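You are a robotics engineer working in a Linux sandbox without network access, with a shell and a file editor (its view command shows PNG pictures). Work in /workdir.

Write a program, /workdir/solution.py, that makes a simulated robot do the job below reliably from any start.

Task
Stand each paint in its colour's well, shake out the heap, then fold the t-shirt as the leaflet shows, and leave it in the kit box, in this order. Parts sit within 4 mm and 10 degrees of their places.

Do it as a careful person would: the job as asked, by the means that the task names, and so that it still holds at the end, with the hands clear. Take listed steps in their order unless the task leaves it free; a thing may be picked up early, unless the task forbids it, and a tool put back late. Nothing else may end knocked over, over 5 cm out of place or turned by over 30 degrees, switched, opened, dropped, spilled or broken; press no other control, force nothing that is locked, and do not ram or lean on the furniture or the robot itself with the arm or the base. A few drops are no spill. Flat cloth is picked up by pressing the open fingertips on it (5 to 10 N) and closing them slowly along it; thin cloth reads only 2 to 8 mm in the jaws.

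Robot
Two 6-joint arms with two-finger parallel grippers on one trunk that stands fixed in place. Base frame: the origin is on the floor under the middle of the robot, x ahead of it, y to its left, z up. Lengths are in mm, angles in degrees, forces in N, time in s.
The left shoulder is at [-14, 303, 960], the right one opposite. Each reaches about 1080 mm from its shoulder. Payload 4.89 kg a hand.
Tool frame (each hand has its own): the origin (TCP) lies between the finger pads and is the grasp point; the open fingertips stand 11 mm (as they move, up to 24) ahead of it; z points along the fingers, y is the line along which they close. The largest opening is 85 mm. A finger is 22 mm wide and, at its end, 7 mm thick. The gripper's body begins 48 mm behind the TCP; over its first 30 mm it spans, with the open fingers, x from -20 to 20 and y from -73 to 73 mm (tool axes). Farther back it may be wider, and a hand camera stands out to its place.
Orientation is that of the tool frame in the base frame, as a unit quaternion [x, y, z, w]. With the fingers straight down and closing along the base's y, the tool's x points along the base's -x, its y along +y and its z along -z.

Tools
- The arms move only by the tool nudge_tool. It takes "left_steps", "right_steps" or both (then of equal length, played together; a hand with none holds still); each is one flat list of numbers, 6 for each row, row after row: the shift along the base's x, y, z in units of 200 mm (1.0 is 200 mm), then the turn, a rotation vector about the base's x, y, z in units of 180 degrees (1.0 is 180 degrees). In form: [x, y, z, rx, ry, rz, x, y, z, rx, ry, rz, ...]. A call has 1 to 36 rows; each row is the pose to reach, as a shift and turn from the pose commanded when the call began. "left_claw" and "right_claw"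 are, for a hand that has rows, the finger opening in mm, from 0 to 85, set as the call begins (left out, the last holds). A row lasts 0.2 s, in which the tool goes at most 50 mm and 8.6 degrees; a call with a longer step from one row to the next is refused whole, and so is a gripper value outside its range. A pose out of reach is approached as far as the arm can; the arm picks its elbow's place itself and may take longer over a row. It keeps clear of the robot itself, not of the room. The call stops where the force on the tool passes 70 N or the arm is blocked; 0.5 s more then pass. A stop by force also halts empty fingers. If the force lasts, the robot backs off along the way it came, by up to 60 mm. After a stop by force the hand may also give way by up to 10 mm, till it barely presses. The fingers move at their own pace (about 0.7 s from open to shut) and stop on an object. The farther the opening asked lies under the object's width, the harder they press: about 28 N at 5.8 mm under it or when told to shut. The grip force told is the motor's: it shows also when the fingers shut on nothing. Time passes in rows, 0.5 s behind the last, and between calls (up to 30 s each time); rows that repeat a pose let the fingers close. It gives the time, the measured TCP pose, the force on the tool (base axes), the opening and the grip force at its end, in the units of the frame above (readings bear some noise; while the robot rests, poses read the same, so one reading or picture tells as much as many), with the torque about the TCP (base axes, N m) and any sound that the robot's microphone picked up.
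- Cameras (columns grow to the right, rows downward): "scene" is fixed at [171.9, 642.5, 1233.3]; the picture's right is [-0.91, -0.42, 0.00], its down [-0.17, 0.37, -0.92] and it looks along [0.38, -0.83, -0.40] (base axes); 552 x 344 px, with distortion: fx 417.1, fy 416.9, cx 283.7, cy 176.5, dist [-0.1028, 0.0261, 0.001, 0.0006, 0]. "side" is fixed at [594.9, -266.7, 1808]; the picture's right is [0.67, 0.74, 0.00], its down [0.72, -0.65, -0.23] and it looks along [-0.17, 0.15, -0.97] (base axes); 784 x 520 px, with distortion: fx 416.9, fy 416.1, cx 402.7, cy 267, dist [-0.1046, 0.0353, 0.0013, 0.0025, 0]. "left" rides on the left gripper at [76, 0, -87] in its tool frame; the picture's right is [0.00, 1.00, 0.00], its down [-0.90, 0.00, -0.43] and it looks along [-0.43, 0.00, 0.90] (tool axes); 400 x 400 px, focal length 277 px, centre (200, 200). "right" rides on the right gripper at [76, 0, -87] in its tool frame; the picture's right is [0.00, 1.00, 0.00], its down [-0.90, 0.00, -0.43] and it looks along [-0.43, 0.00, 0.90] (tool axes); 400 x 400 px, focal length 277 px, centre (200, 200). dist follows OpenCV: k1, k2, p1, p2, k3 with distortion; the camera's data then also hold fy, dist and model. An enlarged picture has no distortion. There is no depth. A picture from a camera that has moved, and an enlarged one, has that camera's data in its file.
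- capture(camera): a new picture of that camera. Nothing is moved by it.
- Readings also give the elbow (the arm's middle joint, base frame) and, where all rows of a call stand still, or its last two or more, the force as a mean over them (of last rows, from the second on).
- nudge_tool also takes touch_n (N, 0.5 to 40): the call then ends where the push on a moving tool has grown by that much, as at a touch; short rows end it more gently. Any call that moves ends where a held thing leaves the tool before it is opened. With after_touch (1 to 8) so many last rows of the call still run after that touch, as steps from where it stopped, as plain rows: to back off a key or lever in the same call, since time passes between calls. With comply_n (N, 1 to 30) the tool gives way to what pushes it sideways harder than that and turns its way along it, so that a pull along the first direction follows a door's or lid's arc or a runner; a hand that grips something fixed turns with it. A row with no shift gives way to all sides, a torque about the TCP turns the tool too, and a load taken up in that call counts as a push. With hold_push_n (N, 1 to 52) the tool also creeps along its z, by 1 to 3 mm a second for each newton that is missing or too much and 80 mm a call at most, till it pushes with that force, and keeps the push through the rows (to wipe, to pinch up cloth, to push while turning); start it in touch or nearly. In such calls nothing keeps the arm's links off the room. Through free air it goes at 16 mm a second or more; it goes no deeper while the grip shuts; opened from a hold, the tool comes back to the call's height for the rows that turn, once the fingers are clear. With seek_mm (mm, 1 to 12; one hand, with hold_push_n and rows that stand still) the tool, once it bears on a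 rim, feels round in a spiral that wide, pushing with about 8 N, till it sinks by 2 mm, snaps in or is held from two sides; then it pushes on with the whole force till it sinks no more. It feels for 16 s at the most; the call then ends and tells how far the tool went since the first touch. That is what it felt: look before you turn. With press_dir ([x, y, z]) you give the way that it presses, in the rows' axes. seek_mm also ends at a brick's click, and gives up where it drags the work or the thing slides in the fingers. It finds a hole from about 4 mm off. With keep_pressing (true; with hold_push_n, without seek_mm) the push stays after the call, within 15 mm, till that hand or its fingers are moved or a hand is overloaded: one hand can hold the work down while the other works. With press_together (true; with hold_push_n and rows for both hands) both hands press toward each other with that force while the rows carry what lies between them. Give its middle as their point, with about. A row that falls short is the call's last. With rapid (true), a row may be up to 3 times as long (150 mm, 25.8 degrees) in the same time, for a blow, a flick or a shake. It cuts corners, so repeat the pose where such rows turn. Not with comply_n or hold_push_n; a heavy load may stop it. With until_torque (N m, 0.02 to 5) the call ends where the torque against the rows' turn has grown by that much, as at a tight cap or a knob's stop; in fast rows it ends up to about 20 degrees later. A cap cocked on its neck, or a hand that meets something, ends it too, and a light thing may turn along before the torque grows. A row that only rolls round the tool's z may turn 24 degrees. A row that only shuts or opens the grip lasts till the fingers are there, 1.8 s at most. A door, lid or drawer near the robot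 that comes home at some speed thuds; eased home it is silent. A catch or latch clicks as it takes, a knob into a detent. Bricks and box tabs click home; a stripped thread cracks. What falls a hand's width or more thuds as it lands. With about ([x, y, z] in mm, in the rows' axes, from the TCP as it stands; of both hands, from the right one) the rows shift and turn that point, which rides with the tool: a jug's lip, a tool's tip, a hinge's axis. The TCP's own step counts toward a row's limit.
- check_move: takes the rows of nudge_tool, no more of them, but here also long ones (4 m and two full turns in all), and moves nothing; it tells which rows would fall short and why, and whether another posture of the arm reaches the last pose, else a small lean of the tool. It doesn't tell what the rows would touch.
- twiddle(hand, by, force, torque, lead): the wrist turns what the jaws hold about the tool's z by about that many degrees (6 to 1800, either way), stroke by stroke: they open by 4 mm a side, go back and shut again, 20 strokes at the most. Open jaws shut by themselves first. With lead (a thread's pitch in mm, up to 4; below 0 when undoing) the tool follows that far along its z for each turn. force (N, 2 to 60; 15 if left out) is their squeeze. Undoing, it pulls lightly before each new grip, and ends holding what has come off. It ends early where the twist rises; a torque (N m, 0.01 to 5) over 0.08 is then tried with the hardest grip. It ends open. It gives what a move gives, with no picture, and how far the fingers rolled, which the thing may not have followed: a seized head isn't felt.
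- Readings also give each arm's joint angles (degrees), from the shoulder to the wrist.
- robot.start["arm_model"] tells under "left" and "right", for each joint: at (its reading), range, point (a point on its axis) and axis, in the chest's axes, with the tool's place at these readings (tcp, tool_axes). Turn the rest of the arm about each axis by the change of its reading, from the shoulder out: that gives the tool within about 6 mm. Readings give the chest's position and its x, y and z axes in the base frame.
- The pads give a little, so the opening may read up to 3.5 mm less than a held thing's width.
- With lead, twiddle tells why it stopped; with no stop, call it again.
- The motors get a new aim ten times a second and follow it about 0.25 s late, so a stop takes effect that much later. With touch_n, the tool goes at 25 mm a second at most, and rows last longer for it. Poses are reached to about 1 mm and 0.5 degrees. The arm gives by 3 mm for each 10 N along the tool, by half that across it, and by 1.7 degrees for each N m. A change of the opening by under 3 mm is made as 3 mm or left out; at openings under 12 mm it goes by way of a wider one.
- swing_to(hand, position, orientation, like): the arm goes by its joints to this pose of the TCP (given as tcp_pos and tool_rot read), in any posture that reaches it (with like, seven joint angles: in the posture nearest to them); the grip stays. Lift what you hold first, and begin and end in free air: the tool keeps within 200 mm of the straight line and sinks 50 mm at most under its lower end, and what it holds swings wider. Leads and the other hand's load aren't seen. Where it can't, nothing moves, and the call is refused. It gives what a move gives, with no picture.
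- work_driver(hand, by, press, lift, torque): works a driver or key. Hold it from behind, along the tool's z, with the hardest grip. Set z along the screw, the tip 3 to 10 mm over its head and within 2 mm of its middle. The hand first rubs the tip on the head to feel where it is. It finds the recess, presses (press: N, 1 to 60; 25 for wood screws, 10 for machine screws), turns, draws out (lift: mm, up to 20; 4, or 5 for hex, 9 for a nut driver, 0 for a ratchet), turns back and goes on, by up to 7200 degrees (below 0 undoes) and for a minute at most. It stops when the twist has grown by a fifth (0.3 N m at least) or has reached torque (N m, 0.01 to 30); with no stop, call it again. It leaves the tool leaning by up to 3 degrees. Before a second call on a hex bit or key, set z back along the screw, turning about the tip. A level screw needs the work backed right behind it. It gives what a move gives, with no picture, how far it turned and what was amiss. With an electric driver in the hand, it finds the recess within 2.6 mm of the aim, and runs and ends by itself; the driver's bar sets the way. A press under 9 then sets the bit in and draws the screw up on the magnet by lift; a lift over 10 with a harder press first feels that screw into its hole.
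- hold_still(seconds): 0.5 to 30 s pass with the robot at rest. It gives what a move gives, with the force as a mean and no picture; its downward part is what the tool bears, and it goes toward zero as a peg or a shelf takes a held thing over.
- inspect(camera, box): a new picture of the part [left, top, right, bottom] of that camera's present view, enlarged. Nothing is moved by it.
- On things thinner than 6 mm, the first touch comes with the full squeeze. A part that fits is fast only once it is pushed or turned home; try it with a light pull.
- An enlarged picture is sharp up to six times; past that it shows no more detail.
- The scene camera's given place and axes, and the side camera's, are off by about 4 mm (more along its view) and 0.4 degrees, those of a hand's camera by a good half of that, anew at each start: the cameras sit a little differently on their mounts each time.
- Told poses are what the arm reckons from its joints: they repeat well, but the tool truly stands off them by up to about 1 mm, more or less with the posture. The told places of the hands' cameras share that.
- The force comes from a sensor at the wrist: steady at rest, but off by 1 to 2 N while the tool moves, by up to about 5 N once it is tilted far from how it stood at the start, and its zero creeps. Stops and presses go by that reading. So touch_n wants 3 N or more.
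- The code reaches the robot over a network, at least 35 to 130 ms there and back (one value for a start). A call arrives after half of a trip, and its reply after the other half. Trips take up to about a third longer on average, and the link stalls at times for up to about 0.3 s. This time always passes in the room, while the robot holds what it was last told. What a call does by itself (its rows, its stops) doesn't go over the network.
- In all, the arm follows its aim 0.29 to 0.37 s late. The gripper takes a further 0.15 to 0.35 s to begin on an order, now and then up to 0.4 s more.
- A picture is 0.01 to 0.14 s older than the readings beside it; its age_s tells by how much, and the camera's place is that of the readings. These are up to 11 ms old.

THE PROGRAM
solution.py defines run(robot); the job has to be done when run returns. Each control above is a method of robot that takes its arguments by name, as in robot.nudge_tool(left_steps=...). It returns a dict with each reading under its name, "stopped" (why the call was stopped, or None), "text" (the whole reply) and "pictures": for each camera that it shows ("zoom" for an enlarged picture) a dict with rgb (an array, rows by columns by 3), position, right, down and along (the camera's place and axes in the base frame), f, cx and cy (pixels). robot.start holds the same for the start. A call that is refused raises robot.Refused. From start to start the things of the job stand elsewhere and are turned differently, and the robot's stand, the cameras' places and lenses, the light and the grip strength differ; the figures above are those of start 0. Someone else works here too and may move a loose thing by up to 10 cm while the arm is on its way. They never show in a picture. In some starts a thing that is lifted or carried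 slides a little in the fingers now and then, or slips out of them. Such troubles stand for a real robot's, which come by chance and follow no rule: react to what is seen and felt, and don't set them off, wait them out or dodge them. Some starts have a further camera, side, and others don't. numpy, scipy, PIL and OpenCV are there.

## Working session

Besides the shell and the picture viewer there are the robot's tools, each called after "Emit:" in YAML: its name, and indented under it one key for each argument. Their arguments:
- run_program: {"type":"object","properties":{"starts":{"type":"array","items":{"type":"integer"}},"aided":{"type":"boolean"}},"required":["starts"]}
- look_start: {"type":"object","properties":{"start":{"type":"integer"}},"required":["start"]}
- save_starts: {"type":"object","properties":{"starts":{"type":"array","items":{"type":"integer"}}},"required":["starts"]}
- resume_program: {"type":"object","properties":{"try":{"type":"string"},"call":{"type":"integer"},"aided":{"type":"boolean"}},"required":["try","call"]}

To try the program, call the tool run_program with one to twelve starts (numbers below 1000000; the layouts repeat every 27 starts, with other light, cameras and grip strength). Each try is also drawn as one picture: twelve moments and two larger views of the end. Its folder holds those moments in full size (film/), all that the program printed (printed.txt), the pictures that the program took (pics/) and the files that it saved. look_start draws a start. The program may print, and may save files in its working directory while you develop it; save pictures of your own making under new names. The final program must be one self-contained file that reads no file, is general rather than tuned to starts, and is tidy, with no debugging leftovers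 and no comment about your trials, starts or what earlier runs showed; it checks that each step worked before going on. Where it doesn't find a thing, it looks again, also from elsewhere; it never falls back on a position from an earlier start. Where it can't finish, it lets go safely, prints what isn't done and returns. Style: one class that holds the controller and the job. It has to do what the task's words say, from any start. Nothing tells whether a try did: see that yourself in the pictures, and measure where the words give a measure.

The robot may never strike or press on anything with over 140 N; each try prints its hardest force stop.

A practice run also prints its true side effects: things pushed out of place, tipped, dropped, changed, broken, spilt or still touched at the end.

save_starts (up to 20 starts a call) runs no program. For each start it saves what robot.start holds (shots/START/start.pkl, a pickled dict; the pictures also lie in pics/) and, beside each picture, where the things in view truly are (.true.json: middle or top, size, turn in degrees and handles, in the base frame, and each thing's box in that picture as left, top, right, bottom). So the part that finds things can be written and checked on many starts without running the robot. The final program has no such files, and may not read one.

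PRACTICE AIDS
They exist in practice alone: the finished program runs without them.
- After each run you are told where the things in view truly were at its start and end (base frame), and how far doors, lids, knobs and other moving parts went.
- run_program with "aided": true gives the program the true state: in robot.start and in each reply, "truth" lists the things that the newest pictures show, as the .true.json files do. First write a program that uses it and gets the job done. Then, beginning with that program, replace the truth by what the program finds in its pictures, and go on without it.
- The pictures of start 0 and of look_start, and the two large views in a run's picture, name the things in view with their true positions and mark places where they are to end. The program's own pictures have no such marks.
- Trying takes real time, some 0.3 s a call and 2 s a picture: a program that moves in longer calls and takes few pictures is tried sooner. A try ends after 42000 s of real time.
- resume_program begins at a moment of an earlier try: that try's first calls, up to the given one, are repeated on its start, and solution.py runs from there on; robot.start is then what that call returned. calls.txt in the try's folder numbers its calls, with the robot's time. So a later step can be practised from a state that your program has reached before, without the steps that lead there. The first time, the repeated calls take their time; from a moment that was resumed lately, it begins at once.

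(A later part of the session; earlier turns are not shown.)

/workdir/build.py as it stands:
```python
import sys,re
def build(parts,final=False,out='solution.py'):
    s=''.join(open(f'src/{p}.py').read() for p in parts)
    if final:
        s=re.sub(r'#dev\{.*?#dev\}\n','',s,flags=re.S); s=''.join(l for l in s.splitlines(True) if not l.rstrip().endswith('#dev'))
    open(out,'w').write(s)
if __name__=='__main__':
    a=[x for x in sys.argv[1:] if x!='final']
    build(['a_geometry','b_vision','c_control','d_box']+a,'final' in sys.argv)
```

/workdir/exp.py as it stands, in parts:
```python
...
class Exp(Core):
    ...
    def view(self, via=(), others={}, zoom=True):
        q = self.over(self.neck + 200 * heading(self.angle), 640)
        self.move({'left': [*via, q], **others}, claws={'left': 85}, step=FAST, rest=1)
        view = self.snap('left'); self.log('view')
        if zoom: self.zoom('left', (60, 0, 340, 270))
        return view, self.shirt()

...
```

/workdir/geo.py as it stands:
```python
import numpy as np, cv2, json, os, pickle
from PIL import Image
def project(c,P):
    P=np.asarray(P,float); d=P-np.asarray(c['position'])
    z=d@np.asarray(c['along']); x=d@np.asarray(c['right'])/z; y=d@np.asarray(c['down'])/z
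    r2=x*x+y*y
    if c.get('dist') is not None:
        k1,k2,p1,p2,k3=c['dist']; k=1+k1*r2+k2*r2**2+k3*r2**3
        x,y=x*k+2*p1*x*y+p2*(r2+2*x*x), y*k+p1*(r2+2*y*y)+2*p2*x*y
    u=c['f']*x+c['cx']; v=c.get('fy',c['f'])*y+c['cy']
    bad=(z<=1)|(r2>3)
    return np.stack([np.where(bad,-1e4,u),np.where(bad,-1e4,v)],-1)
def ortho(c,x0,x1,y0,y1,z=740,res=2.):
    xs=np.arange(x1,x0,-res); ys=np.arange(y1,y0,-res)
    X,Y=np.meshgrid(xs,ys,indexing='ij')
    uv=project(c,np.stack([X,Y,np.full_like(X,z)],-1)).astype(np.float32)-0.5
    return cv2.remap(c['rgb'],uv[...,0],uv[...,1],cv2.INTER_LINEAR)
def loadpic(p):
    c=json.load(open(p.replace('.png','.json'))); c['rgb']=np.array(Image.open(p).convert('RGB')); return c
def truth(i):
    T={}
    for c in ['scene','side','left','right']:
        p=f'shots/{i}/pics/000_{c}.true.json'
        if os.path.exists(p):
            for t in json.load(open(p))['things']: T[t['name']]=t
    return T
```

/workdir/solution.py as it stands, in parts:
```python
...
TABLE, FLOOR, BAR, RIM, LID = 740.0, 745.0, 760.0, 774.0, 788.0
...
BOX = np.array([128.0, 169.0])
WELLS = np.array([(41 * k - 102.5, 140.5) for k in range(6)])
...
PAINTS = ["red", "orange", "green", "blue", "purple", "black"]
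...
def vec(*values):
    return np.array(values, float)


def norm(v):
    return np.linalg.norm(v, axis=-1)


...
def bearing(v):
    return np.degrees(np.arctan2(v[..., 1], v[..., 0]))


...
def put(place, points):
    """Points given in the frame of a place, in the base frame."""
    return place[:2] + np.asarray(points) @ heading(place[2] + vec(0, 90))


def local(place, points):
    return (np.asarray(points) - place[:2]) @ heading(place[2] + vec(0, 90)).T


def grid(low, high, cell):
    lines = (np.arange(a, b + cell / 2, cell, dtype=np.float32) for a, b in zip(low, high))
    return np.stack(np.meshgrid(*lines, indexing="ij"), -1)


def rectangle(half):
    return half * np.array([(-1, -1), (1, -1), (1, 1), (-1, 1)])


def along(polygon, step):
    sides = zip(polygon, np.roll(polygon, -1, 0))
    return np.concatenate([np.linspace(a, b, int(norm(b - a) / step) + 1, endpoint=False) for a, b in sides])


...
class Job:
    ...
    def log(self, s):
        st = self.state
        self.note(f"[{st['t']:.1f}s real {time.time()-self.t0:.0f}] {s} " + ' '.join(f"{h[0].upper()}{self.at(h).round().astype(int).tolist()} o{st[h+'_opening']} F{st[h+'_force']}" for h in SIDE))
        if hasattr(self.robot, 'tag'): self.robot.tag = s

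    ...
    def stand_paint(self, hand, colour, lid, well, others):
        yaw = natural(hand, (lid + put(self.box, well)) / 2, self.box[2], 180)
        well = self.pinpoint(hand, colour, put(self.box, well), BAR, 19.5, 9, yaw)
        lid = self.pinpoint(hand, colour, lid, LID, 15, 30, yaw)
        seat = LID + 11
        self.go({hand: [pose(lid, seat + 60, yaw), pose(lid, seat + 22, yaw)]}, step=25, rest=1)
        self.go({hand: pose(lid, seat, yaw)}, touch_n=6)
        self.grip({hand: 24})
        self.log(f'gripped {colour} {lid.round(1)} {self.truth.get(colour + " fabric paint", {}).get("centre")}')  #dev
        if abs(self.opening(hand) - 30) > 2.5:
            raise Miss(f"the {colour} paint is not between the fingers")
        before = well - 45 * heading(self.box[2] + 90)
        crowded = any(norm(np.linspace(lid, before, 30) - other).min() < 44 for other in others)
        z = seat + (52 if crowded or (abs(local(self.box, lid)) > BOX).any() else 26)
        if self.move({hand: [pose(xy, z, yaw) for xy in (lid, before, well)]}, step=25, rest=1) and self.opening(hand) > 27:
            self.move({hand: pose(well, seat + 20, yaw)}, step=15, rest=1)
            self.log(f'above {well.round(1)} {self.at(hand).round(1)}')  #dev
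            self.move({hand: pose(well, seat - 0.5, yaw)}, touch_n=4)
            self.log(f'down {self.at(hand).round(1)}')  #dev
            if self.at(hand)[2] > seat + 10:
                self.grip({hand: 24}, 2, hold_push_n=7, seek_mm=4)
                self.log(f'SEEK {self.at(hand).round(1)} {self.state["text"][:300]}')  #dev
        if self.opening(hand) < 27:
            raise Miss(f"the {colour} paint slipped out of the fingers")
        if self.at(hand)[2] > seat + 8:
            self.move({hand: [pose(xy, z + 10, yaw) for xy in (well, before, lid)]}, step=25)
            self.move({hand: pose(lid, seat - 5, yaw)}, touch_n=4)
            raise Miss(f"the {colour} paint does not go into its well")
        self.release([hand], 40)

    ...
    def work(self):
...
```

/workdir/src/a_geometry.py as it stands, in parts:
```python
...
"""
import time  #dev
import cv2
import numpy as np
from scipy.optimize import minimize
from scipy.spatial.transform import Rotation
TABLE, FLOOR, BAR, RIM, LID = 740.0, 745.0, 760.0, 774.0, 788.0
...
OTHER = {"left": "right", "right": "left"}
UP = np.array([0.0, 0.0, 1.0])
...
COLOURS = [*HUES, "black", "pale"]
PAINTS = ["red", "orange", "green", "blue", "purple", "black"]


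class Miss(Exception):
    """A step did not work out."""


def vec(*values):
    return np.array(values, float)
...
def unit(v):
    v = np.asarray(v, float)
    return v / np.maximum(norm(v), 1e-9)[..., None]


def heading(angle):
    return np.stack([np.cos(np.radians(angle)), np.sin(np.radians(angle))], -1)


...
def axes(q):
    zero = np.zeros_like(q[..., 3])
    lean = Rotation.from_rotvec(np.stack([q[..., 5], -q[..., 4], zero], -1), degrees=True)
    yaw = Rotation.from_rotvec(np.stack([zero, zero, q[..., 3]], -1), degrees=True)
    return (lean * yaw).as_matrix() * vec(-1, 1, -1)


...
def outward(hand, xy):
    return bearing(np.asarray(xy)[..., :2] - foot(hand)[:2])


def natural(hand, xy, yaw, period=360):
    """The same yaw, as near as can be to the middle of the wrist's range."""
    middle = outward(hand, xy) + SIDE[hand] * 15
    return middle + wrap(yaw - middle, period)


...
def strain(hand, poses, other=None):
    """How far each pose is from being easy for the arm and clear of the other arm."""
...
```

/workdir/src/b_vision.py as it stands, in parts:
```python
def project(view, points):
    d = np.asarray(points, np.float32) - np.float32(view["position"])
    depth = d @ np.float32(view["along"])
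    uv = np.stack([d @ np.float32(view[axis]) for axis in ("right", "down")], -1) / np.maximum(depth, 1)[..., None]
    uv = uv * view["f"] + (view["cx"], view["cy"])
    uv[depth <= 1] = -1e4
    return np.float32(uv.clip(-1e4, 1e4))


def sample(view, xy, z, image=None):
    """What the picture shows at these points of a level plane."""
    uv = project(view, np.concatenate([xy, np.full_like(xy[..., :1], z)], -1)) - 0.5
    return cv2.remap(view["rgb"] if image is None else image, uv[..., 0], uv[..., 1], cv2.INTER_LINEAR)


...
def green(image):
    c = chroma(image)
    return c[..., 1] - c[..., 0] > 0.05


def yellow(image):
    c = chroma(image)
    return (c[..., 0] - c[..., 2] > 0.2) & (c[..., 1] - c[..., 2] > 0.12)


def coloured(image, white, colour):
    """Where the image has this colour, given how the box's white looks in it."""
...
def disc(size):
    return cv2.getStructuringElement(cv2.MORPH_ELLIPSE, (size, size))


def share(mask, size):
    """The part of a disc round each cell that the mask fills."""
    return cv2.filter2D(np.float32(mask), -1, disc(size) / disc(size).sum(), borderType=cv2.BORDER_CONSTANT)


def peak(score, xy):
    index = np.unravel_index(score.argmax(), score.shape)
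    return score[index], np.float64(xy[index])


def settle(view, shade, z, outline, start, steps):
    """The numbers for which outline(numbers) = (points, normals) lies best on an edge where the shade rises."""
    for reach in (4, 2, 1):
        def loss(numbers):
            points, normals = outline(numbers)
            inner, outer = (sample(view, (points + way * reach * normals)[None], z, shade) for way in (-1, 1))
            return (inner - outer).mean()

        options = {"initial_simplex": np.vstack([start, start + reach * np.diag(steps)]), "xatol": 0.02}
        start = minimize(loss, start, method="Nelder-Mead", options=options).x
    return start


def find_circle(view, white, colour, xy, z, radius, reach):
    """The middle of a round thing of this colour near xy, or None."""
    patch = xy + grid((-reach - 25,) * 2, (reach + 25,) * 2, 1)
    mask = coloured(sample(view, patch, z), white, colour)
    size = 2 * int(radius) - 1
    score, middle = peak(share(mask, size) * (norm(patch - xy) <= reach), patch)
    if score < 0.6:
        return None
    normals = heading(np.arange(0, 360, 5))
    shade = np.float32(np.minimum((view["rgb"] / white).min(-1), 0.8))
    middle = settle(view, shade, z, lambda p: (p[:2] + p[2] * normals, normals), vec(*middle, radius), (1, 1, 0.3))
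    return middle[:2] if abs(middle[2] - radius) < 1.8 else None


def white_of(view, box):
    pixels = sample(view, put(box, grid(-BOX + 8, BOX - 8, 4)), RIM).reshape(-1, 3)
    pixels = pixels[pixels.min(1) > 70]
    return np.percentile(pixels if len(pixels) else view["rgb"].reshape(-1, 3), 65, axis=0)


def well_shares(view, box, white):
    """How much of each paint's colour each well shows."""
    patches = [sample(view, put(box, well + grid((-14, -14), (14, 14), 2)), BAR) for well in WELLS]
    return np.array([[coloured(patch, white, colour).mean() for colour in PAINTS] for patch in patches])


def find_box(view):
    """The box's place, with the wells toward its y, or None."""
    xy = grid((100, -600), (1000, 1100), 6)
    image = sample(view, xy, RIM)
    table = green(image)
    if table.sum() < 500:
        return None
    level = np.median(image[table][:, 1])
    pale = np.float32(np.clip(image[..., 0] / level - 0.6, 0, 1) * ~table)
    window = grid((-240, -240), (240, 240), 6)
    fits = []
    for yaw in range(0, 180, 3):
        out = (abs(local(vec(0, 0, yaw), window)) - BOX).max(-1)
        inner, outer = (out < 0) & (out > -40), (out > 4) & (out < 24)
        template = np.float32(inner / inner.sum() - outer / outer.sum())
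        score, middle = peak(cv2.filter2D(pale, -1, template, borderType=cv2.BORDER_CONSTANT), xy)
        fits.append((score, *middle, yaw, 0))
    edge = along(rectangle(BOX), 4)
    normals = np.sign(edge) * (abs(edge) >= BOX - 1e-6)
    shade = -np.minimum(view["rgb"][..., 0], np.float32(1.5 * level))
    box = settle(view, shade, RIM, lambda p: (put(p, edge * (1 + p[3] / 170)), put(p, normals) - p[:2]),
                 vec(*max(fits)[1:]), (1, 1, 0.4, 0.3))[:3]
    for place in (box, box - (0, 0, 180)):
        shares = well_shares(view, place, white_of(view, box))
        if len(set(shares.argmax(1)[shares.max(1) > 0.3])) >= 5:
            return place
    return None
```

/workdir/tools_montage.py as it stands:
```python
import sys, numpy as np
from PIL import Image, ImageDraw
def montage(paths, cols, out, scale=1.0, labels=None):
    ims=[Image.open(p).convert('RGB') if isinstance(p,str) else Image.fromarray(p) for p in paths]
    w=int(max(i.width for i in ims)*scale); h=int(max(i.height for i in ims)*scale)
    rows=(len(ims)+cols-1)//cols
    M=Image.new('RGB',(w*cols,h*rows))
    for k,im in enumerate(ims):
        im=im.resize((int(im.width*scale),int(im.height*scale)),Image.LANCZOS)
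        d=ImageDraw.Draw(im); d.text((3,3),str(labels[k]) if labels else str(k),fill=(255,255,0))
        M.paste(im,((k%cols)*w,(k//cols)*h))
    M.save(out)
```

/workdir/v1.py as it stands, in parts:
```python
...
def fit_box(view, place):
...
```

View /workdir/view/m.png

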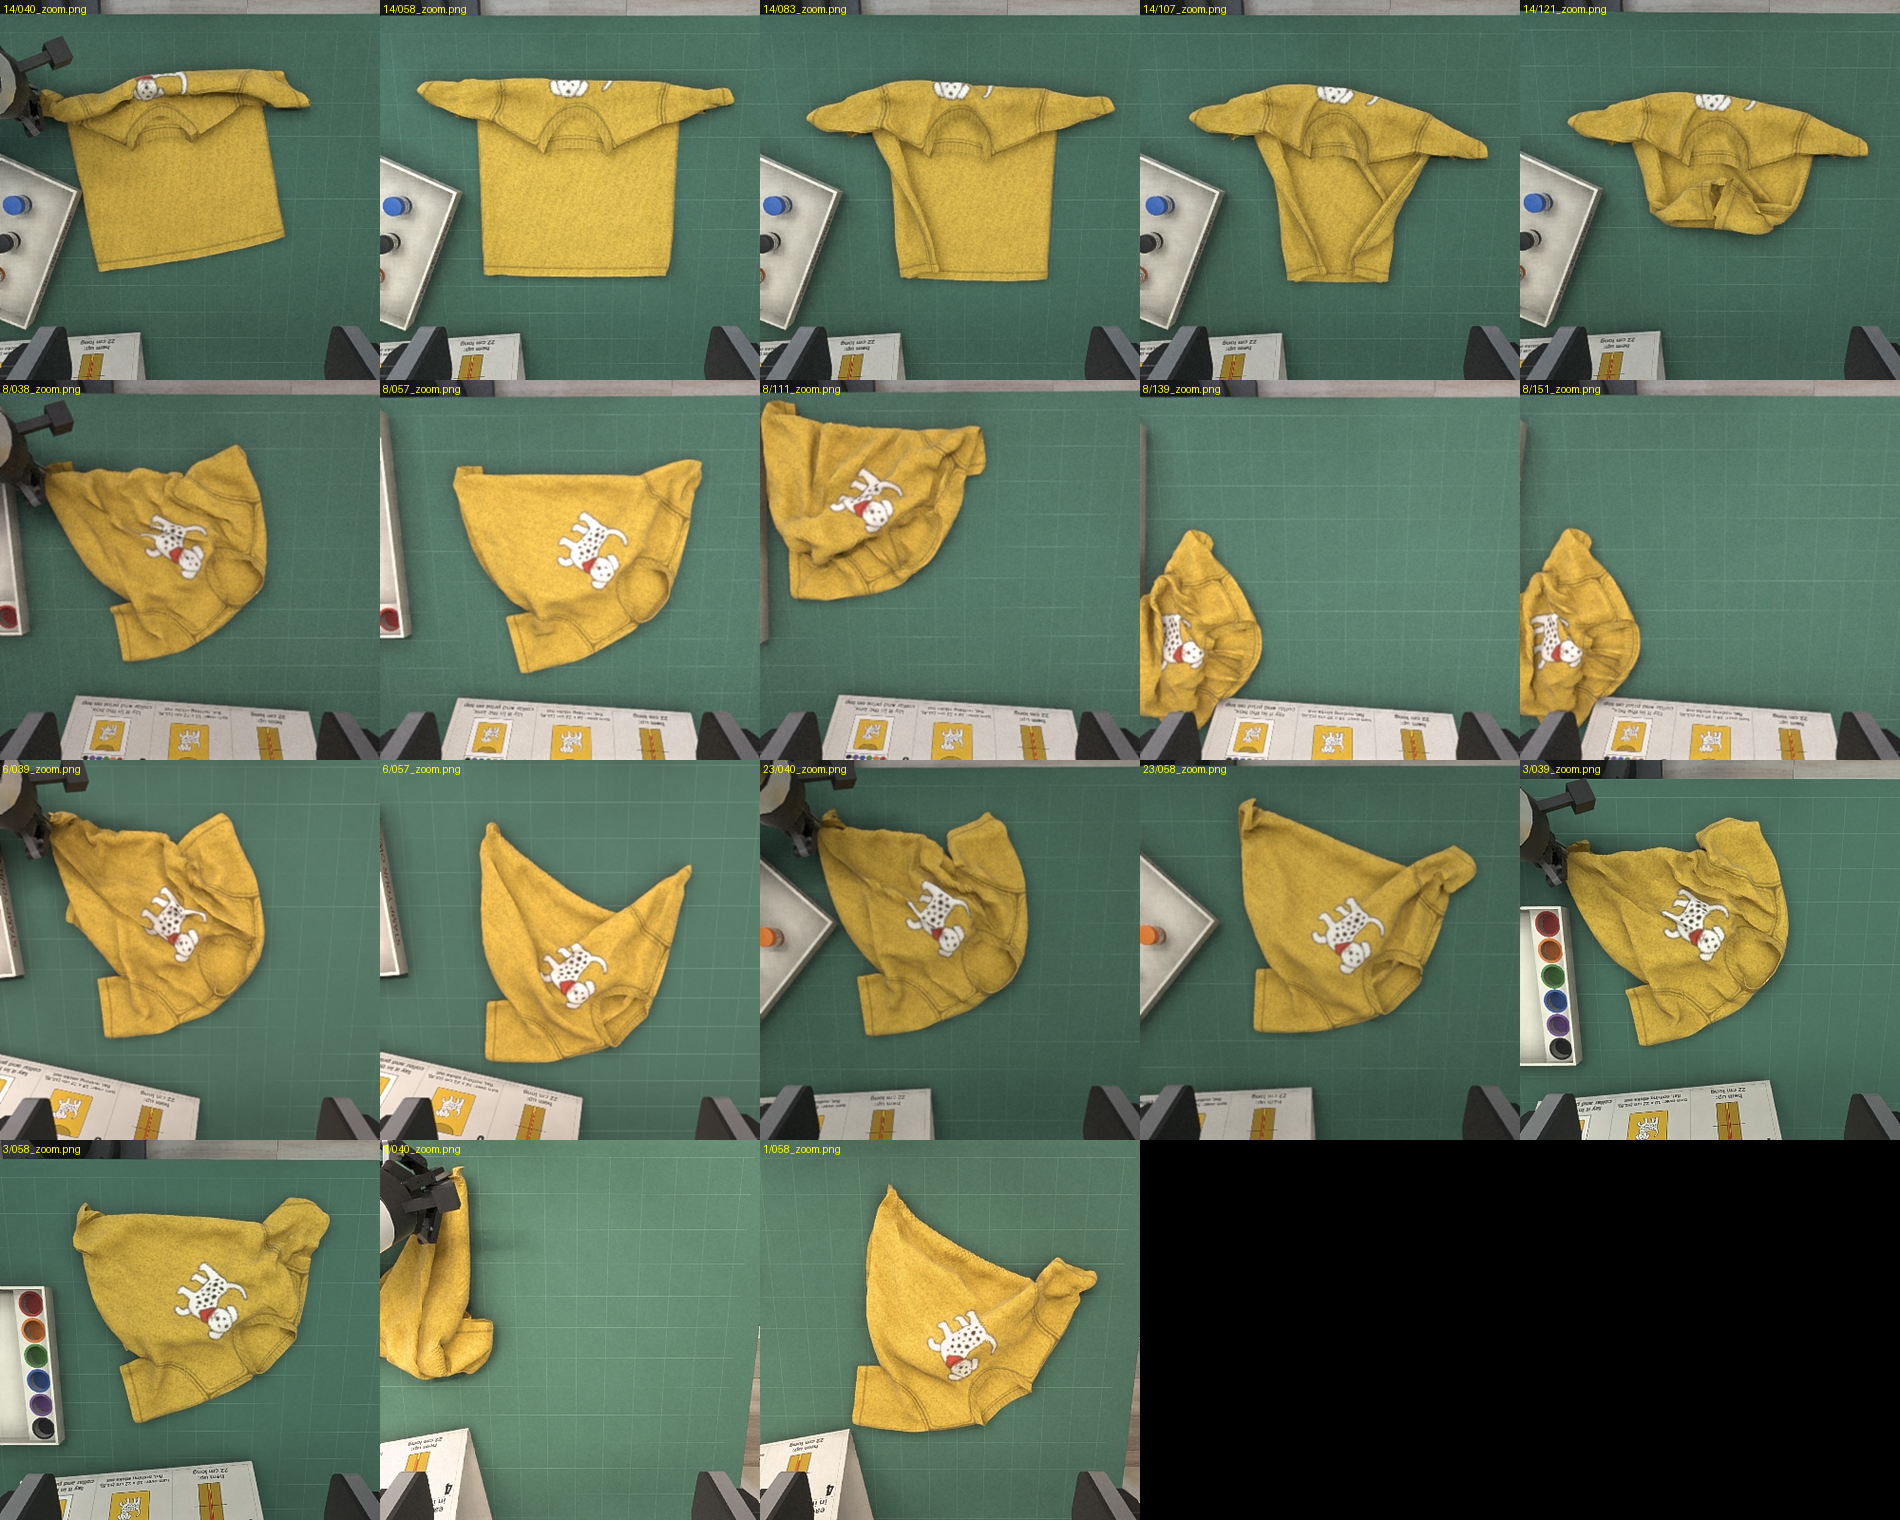

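```bash
cd /workdir
grep -v "shirt" runs/007_start14/log.txt | sed 's/ F\[[^]]*\]//g; s/ R\[.*//' | cut -c1-90 | sed -n '8,60p'; for s in 6 8 23 3 1 0 20 12 18 7 13; do echo -n "$s: "; grep "pinched\|air grasp" runs/007_start$s/log.txt | sed 's/.*L\[[^]]*\] o\([0-9.]*\) .*R\[[^]]*\] o\([0-9.]*\).*/\1|\2/' | tr '\n' ' '; echo; done
```

```text
[36.9s real 650] air grasp L[491, 93, 1043, -85, 5, -60] o2.3
[40.9s real 714] pair L[561, 709, 1184, -90, 0, 0] o2.3
[45.2s real 781] taut 484 L[560, 798, 1184, -90, 0, 0] o2.3
[54.1s real 939] laid L[351, 747, 790, -90, 0, 0] o2.3
[59.1s real 1009] view L[536, 510, 1279, 0, -12, 0] o85.1
had the cuff already
[63.3s real 1070] pressed 6.4 L[352, 662, 766, 104, 0, 0] o30.4
[69.0s real 1255] pinched L[352, 662, 767, 104, 0, 0] o6.1
[72.1s real 1350] pair L[561, 705, 1181, 115, 0, 0] o4.9
  stopped: stopped in row 10 (left hand): the force on the tool changed by as much as was 
[76.2s real 1456] taut 466 L[560, 783, 1181, 115, 0, 0] o4.9
[86.9s real 1730] laid L[351, 732, 777, 115, 0, 0] o4.9
[92.8s real 1796] view L[536, 510, 1280, 0, -12, 0] o85.1
frame [array([155., 349.]), array([-155.,  355.]), array([-236.,   67.]), array([236.,  61
[96.6s real 1814] pressed 3.1 L[615, 372, 766, -1, 0, 0] o30.0
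[102.3s real 1934] pinched L[615, 373, 766, -1, 0, 0] o3.0
[104.1s real 1972] carried L[617, 483, 770, -1, 0, 0] o2.7
[109.8s real 2027] pressed 0.7 L[430, 328, 764, -1, 0, 0] o28.9
[110.7s real 2033] pressed 4.5 L[430, 328, 764, -1, 0, 0] o28.9
[112.2s real 2039] pinched L[430, 328, 764, -1, 0, 0] o0.0
[115.4s real 2053] pressed 1.9 L[430, 328, 764, -1, 0, 0] o30.0
[116.3s real 2055] pressed 6.1 L[430, 328, 763, -1, 0, 0] o30.0
[118.4s real 2065] pinched L[430, 328, 764, -1, 0, 0] o0.0
[120.9s real 2079] carried L[385, 547, 770, -1, 0, 0] o0.0
[125.8s real 2157] view L[536, 510, 1279, 0, -12, 0] o85.1
[129.6s real 2173] pressed 5.0 L[624, 668, 765, -1, 0, 0] o30.4
[131.1s real 2198] pinched L[624, 668, 766, -2, 0, 0] o2.3
[133.0s real 2234] carried L[620, 540, 774, -1, 0, 0] o2.3
[138.6s real 2277] pressed 0.1 L[473, 716, 764, -1, 0, 0] o29.3
[139.4s real 2279] pressed 1.7 L[473, 716, 763, -1, 0, 0] o29.6
[140.3s real 2281] pressed 5.3 L[473, 716, 763, -1, 0, 0] o29.6
[141.6s real 2284] pinched L[473, 715, 764, -1, 0, 0] o0.0
[144.3s real 2290] pressed 1.0 L[472, 715, 764, -1, 0, 0] o30.0
[145.2s real 2291] pressed 3.3 L[472, 715, 764, -1, 0, 0] o30.0
[147.3s real 2296] pinched L[472, 715, 764, -1, 0, 0] o0.0
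[150.0s real 2308] carried L[396, 494, 774, -1, 0, 0] o0.0
[154.9s real 2358] view L[536, 510, 1279, 0, -12, 0] o84.7
strip 2.8264973 62.0 363.5400000000009 223.47947204350933
[158.9s real 2376] pressed 3.0 L[640, 518, 765, 89, 0, 0] o36.9
[159.8s real 2391] pressed 5.2 L[640, 518, 765, 89, 0, 0] o36.9
[161.3s real 2421] pinched L[640, 519, 766, 89, 0, 0] o2.7
[164.2s real 2479] carried L[485, 522, 780, 89, 0, 0] o2.7
[169.3s real 2534] view L[536, 510, 1279, 0, -12, 0] o85.1
packet 6.7800694 78.0 274.0 264.18367346938777
[173.2s real 2561] pressed 10.2 L[545, 525, 768, 89, 0, 0] o50.9
[175.7s real 2624] pinched L[546, 525, 772, 89, 0, 0] o6.5
[183.0s real 2800] over box L[508, 43, 1089, -24, 0, 0] o5.7
[187.5s real 2930] in box L[592, 234, 783, -24, 0, 0] o5.3
6: 85.1|0.8 85.1|1.9 1.6|1.6 4.0|1.6 6.4|31.7 4.8|31.7 1.6|31.7 2.9|31.7 2.9|31.7 0.0|31.7 0.0|31.7 3.5|31.7 15.2|31.7 8.8|31.7 
8: 85.1|0.0 85.1|3.2 1.6|1.6 4.5|1.6 3.5|31.7 5.8|31.7 1.9|31.7 3.5|31.7 0.0|31.7 0.0|31.7 0.0|31.7 1.6|31.7 3.8|31.7 2.6|31.7 6.1|31.7 3.5|31.7 
23: 85.1|1.6 85.1|2.0 2.3|2.0 4.9|1.6 6.5|31.7 18.7|31.7 3.6|31.7 2.0|31.7 0.0|31.7 0.0|31.7 4.3|31.7 87.7|31.7 6.8|31.7 
3: 85.2|0.0 85.2|1.9 1.6|1.6 4.3|1.6 3.7|31.6 3.1|31.6 3.1|31.6 3.1|31.6 3.7|31.6 0.0|31.6 18.3|31.6 4.3|31.6 
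1: 85.1|1.6 85.1|2.9 0.0|2.4 3.2|2.4 4.5|32.3 3.5|32.3 4.0|32.3 6.4|32.3 0.0|32.3 1.6|32.3 4.0|32.3 0.0|32.3 3.2|32.3 
0: 85.1|1.7 0.0|0.0 2.6|0.0 
20: 85.1|1.6 85.1|0.0 
12: 85.2|1.2 85.2|0.0 
18: 85.3|0.0 85.3|1.4 
7: 85.3|1.7 0.0|0.8 
13: 85.2|1.2 85.2|1.6 
```

```bash
cd /workdir && python - <<'E'
from tools_montage import montage
import glob
from PIL import Image
import numpy as np
P=[];L=[]
for s in (14,8,6,23):
    fs=sorted(glob.glob(f'runs/007_start{s}/pics/*_left.png'))
    sc=sorted(glob.glob(f'runs/007_start{s}/pics/*_scene.png'))
    P+=[sorted(glob.glob(f'runs/007_start{s}/pics/*_right.png'))[1]]+fs[2:5]+[np.array(Image.open(sc[1]).convert('RGB'))[:,76:476]]; L+=[f'{s}']*5
montage(P,5,'view/m.png',0.85,L)
E
```

```text
(no output)
```

View /workdir/view/m.png

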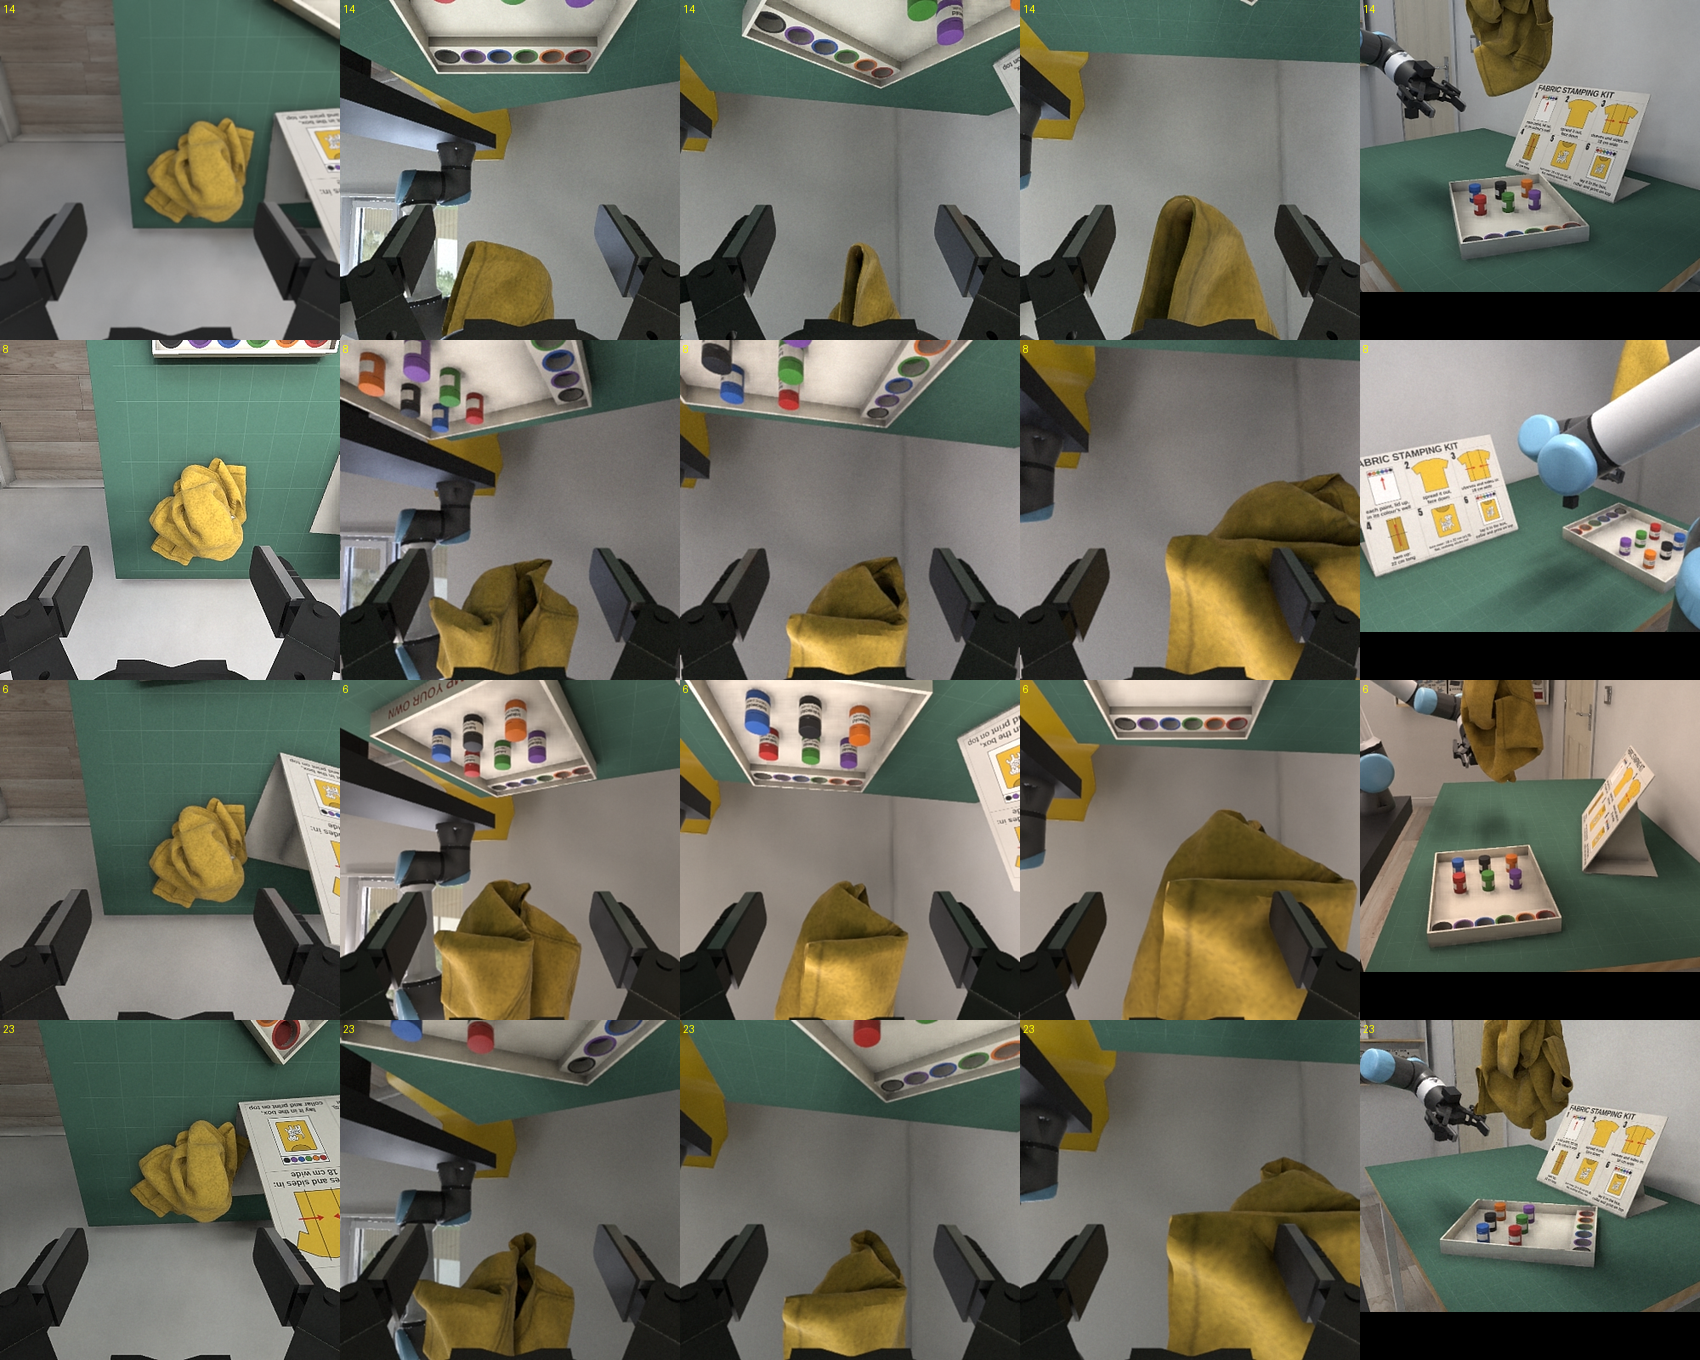

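```bash
cd /workdir && python - <<'E'
p='src/b_vision.py'; s=open(p).read()
a=s.index('def settle'); b=s.index('def white_of')
s=s[:a]+'''def find_circle(view, white, colour, xy, z, radius, reach):
    """The middle of a lid or ring of this colour near xy, or None."""
    patch = xy + grid((-reach - 25,) * 2, (reach + 25,) * 2, 0.25)
    image = sample(view, patch, z)
    likeness = np.clip(2 - 3.2 * (image / white).max(-1), 0, 1) if colour == "black" else coloured(image, white, colour)
    out = norm(grid((-25, -25), (25, 25), 0.25)) - radius
    kernel = -out * np.exp(-out**2 / 4) / (out + radius + 1)
    response = cv2.filter2D(np.float32(likeness), -1, kernel / kernel[out < 0].sum())
    score, middle = peak(response * (norm(patch - xy) <= reach), patch)
    if hasattr(find_circle, 'seen'): find_circle.seen = score  #dev
    return middle if score > 0.4 else None


'''+s[b:]
a=s.index('    edge = along(rectangle(BOX), 4)'); b=s.index('    for place in (box, box')
s=s[:a]+'''    edge = along(rectangle(BOX), 4)
    normals = np.sign(edge) * (abs(edge) >= BOX - 1e-6)
    light = np.minimum(view["rgb"][..., 0], np.float32(1.5 * level))

    def mismatch(fit, reach):
        inner, outer = (put(fit, edge * (1 + fit[3] / 170) + way * reach * normals)[None] for way in (-1, 1))
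        return (sample(view, outer, RIM, light) - sample(view, inner, RIM, light)).mean()

    fit = vec(*max(fits)[1:])
    for reach in (4, 2, 1):
        simplex = np.vstack([fit, fit + reach * np.diag((1, 1, 0.4, 0.3))])
        fit = minimize(mismatch, fit, (reach,), "Nelder-Mead", options={"initial_simplex": simplex, "xatol": 0.05}).x
    box = fit[:3]
    if hasattr(find_box, 'seen'): find_box.seen = max(fits), fit  #dev
'''+s[b:]
open(p,'w').write(s)
E
python build.py x_paints; cat > v5.py <<'E'
from solution import *
from geo import loadpic, truth
import glob,re
find_box.seen=0; find_circle.seen=0
for f in ['35/pics/139_left','35/pics/148_left','35/pics/150_left']:
    v=loadpic(f'runs/008_start{f}.png'); p=find_box(v); print(f,p,np.round(find_box.seen[0],2),find_box.seen[1].round(1))
    b=find_box.seen[1][:3]
    for pl in (b,b-(0,0,180)): print(well_shares(v,pl,white_of(v,b)).max(1).round(2),well_shares(v,pl,white_of(v,b)).argmax(1))
for s in (27,34,38,47,29,35,41,44,30,50,46,37):
    T=truth(s%27); b=T['kit box']; tb=vec(*b['centre'][:2],b['yaw'])
    bias=vec(*map(float,re.search(r'bias \[([^\]]*)\]',open(f'runs/008_start{s}/log.txt').read()).group(1).split()))
    out={}; lids=[]
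    for f in sorted(glob.glob(f'runs/008_start{s}/pics/*_[lr]*.png'))[4:]:
        v=loadpic(f); c=vec(*v['position']); yaw=bearing(vec(*v['right']))-90
        if abs(c[2]-950)<3:
            k=norm(put(tb,WELLS)-c[:2]).argmin(); m=find_circle(v,white_of(v,tb),PAINTS[k],c[:2],BAR,19.5,9)
            if k not in out: out[k]=('%.2f'%find_circle.seen, None if m is None else (local(tb,m-put(vec(0,0,yaw),bias))-WELLS[k]).round(1).tolist())
        if abs(c[2]-978)<3:
            k=min(PAINTS,key=lambda k:norm(c[:2]-T[k+' fabric paint']['centre'][:2])); m=find_circle(v,white_of(v,tb),k,c[:2],LID,15,30); lids.append(round(float(find_circle.seen),2))
    print(s,bias,' '.join(f'{k}:{v[0]}{v[1]}' for k,v in sorted(out.items())),min(lids))
E
python v5.py
```

```text
35/pics/139_left None [  0.57 364.   522.    87.     0.  ] [3.668e+02 5.196e+02 8.980e+01 3.000e-01]
[0.36 0.   0.   0.   0.   0.  ] [5 0 0 0 0 0]
[0.   0.   0.   0.   0.   0.01] [0 0 0 0 0 5]
35/pics/148_left [418.82384497 518.19151837 -90.23532094] [  0.69 418.   516.    90.     0.  ] [418.8 518.2  89.8   1.4]
[0.03 0.   0.   0.   0.   0.  ] [5 0 0 0 0 0]
[0.85 0.94 0.79 0.96 0.85 1.  ] [0 1 2 3 4 5]
35/pics/150_left None [  0.58 364.   522.    87.     0.  ] [3.671e+02 5.197e+02 8.990e+01 2.000e-01]
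[0.39 0.   0.   0.   0.   0.  ] [5 0 0 0 0 0]
[0.   0.   0.   0.   0.   0.04] [0 0 0 0 0 5]
27 [-1.66  1.54] 2:0.71[-0.1, 1.7] 4:0.68[-1.1, 2.1] 0.97
34 [-1.16 -0.67] 0:0.88[2.5, 1.6] 1:0.82[2.1, 0.8] 2:0.93[2.4, 0.3] 3:0.85[2.1, -0.7] 4:0.91[1.0, -0.9] 5:0.90[2.9, -2.1] 0.0
38 [-2.82 -0.2 ] 4:0.87[1.6, 0.6] 1.0
47 [-0.25 -0.35] 2:0.96[-0.3, -1.5] 4:0.95[-0.7, -0.5] 0.98
29 [0.21 0.68] 4:0.89[-1.3, 0.8] 1.0
35 [-0.4   1.81] 0:0.98[-1.2, -0.1] 1:0.96[-1.6, 0.3] 2:0.97[-1.6, 0.4] 3:0.98[-1.4, 0.8] 4:0.99[-1.2, 1.3] 5:0.91[-1.2, 0.9] 0.9
41 [1.76 1.15] 0:1.00[1.0, 1.3] 1:1.00[0.8, 1.2] 2:0.97[0.9, 1.1] 3:1.00[0.7, 0.7] 4:0.98[0.7, 0.4] 5:0.85[0.9, 0.1] 0.79
44 [0.36 1.66] 0:0.91[-3.6, 0.1] 1:0.88[-3.6, 0.3] 2:0.94[-3.3, 1.3] 3:0.91[-3.8, 1.4] 4:0.94[-0.4, 0.7] 5:0.89[-3.7, 2.7] 0.84
30 [-2.83  2.5 ] 0:0.66[3.3, 5.7] 1:0.59[2.5, 3.9] 2:0.73[2.8, 3.7] 3:0.65[3.1, 2.4] 4:0.72[1.7, 0.7] 5:0.69[3.7, 1.0] 0.75
50 [2.   0.26] 0:0.98[0.2, 0.3] 1:0.92[0.1, 0.4] 2:0.98[0.2, 0.4] 3:0.98[-0.0, 0.3] 4:0.99[0.2, 0.7] 5:0.94[0.4, 1.2] 0.0
46 [1.38 2.86] 0:0.98[0.8, 1.4] 1:0.94[0.8, 1.3] 2:0.98[0.8, 1.1] 3:0.98[0.2, 0.9] 4:0.99[0.8, 0.6] 5:0.94[3.9, 2.5] 0.92
37 [ 0.  -0.8] 0:0.98[1.5, 0.4] 1:0.94[1.8, 0.1] 2:0.98[1.7, 0.0] 3:0.98[1.5, -0.2] 4:0.99[1.6, -0.9] 5:0.96[1.8, -0.7] 0.77
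```

```bash
cd /workdir && python - <<'E'
import re
p='src/a_geometry.py'; s=open(p).read()
s=s.replace('''PAINTS = ["red", "orange", "green", "blue", "purple", "black"]
''','''PAINTS = ["red", "orange", "green", "blue", "purple", "black"]

# The flat shirt, along it from the collar line and across it from its middle; then its size when folded.
LENGTH, BODY = 430, 160
HALF = np.array([(18, 0), (0, 52), (30, 145), (75, 255), (165, 205), (145, BODY), (LENGTH, BODY)], float)
SHIRT = np.concatenate([HALF, HALF[:0:-1] * (1, -1)])
FOLDED = np.array([220.0, 180.0])
''')
s+='''def in_air(hand, tip, yaw, twist, near):
    """Poses, with their costs, that have the fingertips at this point (x, y, height over the table)."""
    middle = outward(hand, tip)
    leans = [(0, 0), near[4:]] + [size * heading(middle + way) for size in (8, 16, 26, 36, 48, 60)
                                  for way in (0, 35, -35, 75, -75, 130, -130, 180)]
    q = np.array([(*tip + TABLE * UP, yaw + turn, *lean) for turn in {-twist, 0, twist} for lean in leans])
    q[:, :3] -= 24 * axes(q)[..., 2]
    return q, 0.5 * norm(q[:, 4:]) + 0.5 * abs(q[:, 3] - yaw) + 0.3 * norm((q - near)[:, 3:])


def on_table(hand, xy, yaw, width, twist):
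    """Poses, with their costs, that set both open fingertips on the table, one on each side of xy."""
    leans = (0, 4, -4, 8, -8, *range(-38, -8, 6), *range(14, 39, 6))
    turn, lean = (a.ravel() for a in np.meshgrid(np.arange(-twist, twist + 1, 15), leans))
    yaws = natural(hand, xy, yaw + turn, 180)
    q = np.c_[xy + heading(yaws) * np.clip(lean, -10, 10)[:, None], TABLE + 11 * abs(np.sin(np.radians(lean))),
              yaws, lean[:, None] * heading(yaws)]
    q[:, :3] -= (24 - 13 * (width / 85) ** 2.6) * axes(q)[..., 2]
    return q, abs(lean) + 0.6 * abs(turn)


def easiest(options, fixed):
    """Of each hand's poses and costs, the poses that go best together and with a hand that is fixed."""
    poses = dict(fixed)
    for hand in ([*options] * 2)[:2 * len(options) - 1]:
        q, cost = options[hand]
        poses[hand] = q[(cost + strain(hand, q, poses.get(OTHER[hand]))).argmin()]
    return {hand: poses[hand] for hand in options}


MAP = grid((100, -600), (1100, 1100), 2)


'''
open(p,'w').write(s)

p='src/b_vision.py'; s=open(p).read()
a=s.index('def find_box')
s=s[:a]+'''def fit_box(view, guess, level):
    """The place near a guess where the box's outline lies on the picture's edges."""
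    edge = along(rectangle(BOX), 4)
    normals = np.sign(edge) * (abs(edge) >= BOX - 1e-6)
    light = np.minimum(view["rgb"][..., 0], np.float32(1.5 * level))

    def mismatch(fit, reach):
        inner, outer = (put(fit, edge * (1 + fit[3] / 170) + way * reach * normals)[None] for way in (-1, 1))
        return (sample(view, outer, RIM, light) - sample(view, inner, RIM, light)).mean()

    fit = vec(*guess, 0)
    for reach in (4, 2, 1):
        simplex = np.vstack([fit, fit + reach * np.diag((1, 1, 0.4, 0.3))])
        fit = minimize(mismatch, fit, (reach,), "Nelder-Mead", options={"initial_simplex": simplex, "xatol": 0.05}).x
    return fit[:3]


def find_box(view):
    """The box's place, with the wells toward its y, or None."""
    xy = MAP[::3, ::3]
    image = sample(view, xy, RIM)
    table = green(image)
    if table.sum() < 500:
        return None
    level = np.median(image[table][:, 1])
    pale = np.float32(np.clip(image[..., 0] / level - 0.6, 0, 1) * ~table)
    window, scores = grid((-240, -240), (240, 240), 6), []
    for yaw in range(0, 180, 3):
        out = (abs(local(vec(0, 0, yaw), window)) - BOX).max(-1)
        inner, outer = (out < 0) & (out > -24), (out > 4) & (out < 24)
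        template = np.float32(inner / inner.sum() - outer / outer.sum())
        scores.append(cv2.filter2D(pale, -1, template, borderType=cv2.BORDER_CONSTANT))
    places, score = np.dstack([xy, 3 * np.argmax(scores, 0)]), np.max(scores, 0)
    for _ in range(6):
        guess = peak(score, places)[1]
        score[norm(xy - guess[:2]) < 22] = 0
        box = fit_box(view, guess, level)
        for place in (box, box - (0, 0, 180)):
            shares = well_shares(view, place, white_of(view, box))
            if len(set(shares.argmax(1)[shares.max(1) > 0.45])) >= 5:
                return place
    return None


def lookup(field, xy):
    """A map's values at these points."""
    cell = np.float32((np.reshape(xy, (1, -1, 2)) - MAP[0, 0]) / 2).reshape(-1, 1, 2)
    parts = [cv2.remap(field, part[..., 1], part[..., 0], cv2.INTER_LINEAR, borderMode=cv2.BORDER_REPLICATE)
             for part in np.array_split(cell, len(cell) // 30000 + 1)]
    return np.concatenate(parts).reshape(np.shape(xy)[:-1])


def depth_in(mask):
    """How far each point of the map is inside the mask; below zero outside."""
    inside, outside = (cv2.distanceTransform(np.uint8(part), cv2.DIST_L2, 5) for part in (mask, ~mask))
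    return 2 * (inside - outside) - np.float32(2 * mask - 1)


def contours(mask):
    return cv2.findContours(np.uint8(mask), cv2.RETR_EXTERNAL, cv2.CHAIN_APPROX_NONE)[0]


def filled(contour):
    return cv2.fillPoly(np.zeros(MAP.shape[:2], np.uint8), [contour], 1) > 0


def outline(mask):
    cells = max(contours(mask), key=len)[:, 0]
    return np.float64(MAP[cells[:, 1], cells[:, 0]])


def find_cloth(view, z=TABLE + 4):
    """The shirt on the map: the largest yellow patch that has the table round it, or None."""
    image = sample(view, MAP, z)
    table = green(image)
    top = cv2.findNonZero(cv2.erode(np.uint8(table), disc(5)))
    if top is None:
        return None
    cloth = cv2.morphologyEx(np.uint8(yellow(image) & filled(cv2.convexHull(top))), cv2.MORPH_CLOSE, disc(5))
    patches = [filled(contour) for contour in contours(cloth) if cv2.contourArea(contour) > 1500]
    patches = [patch for patch in patches if table[cv2.dilate(np.uint8(patch), disc(11)) > patch].mean() > 0.2]
    return max(patches, key=np.sum, default=None)


def print_area(view, cloth):
    """How much of the print shows, in square mm."""
    plain = yellow(sample(view, MAP, TABLE + 4))
    return 4 * (~plain & (depth_in(cloth) > 8)).sum()


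def find_tip(cloth, merit):
    """The sharp point of the outline that has most merit, and the way into the cloth from it."""
    points = outline(cloth)
    tip = points[(merit(points) - 150 * lookup(share(cloth, 31), points)).argmax()]
    return tip, unit(MAP[cloth & (norm(MAP - tip) < 45)].mean(0) - tip)


def find_hem(cloth):
    """The shirt's place, if its hem and both sides lie straight, or None."""
    depth = depth_in(cloth)
    edge = along(np.array([(LENGTH - 160, BODY), (LENGTH, BODY), (LENGTH, -BODY), (LENGTH - 160, -BODY)]), 8)
    edge = edge[(edge[:, 0] > LENGTH - 160)]
    corners = cv2.approxPolyDP(np.float32(outline(cloth)), 8, True)[:, 0]
    fits = []
    for a, b in itertools.permutations(np.float64(corners), 2):
        yaw = bearing(a - b) - 90
        place = vec(*(a + b) / 2 - LENGTH * heading(yaw), yaw)
        if abs(norm(a - b) - 2 * BODY) < 60 and lookup(depth, put(place, (LENGTH - 80, 0))) > 50:
            fit = least_squares(lambda change: lookup(depth, put(place + change - 1, edge)), np.ones(3), diff_step=0.3, loss="soft_l1", f_scale=3)
            fits.append((abs(fit.fun).mean(), *place + fit.x - 1))
    if hasattr(find_hem, 'seen'): find_hem.seen = sorted(round(f[0], 1) for f in fits)  #dev
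    return vec(*min(fits)[1:]) if fits and min(fits)[0] < 7 else None


'''
open(p,'w').write(s)
p='src/a_geometry.py'; s=open(p).read()
s=s.replace('import time  #dev\n','import itertools\nimport time  #dev\n\n').replace('import minimize','import least_squares, minimize')
open(p,'w').write(s)
E
python build.py x_paints; cat > v6.py <<'E'
from solution import *
from geo import loadpic, truth
from tools_montage import montage
import glob
find_hem.seen=0
def draw(v,m,marks=(),lines=(),c=None,z=744,r=330):
    c=MAP[m].mean(0) if c is None else c
    g=c-grid((-r,-r),(r,r),r/165); im=np.ascontiguousarray(sample(v,g,z)); px=lambda p: np.int32(((c+r-np.asarray(p))*165/r)[...,::-1])
    if m is not None: cv2.polylines(im,[px(outline(m))],True,(255,0,255),1)
    for l in lines: cv2.polylines(im,[px(l)],True,(0,255,255),1)
    for p in marks: cv2.circle(im,tuple(px(p).tolist()),3,(255,0,0),-1)
    return im
if __name__=='__main__':
    for f in ['35/pics/139_left','35/pics/148_left','35/pics/150_left']: print(find_box(loadpic(f'runs/008_start{f}.png')))
    ims=[];L=[]
    for s in (0,1,3,6,7,8,12,13,14,18,20,23):
        v=loadpic(sorted(glob.glob(f'runs/007_start{s}/pics/*_right.png'))[1]); t=time.time(); m=find_cloth(v)
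        tip,w=find_tip(m,lambda p:-0.15*p[:,1]); ims.append(draw(v,m,[tip,tip+22*w],r=150)); L.append(f'{s} {time.time()-t:.2f}')
    for f in ['14/pics/038','14/pics/057','14/pics/082','8/pics/037','8/pics/056','6/pics/056','23/pics/057','3/pics/057','1/pics/057','6/pics/038','23/pics/038','3/pics/038']:
        fs=glob.glob(f'runs/007_start{f[:-1]}?_left.png'); v=loadpic(sorted(fs)[-1]); m=find_cloth(v); t=time.time(); p=find_hem(m)
        tip,w=find_tip(m,lambda p:p[:,0])
        ims.append(draw(v,m,[tip,tip+22*w],[] if p is None else [put(p,SHIRT)])); L.append(f'{f} {find_hem.seen[:2]} {print_area(v,m)} {time.time()-t:.2f}'.replace('np.float32','').replace('np.float64',''))
    montage(ims,6,'view/m.png',1,L)
E
python v6.py
```

```text
[434.51690675 519.31492381 -90.14964304]
[418.82384497 518.19151837 -90.23532094]
[434.62218653 519.56035595 -90.1051268 ]
```

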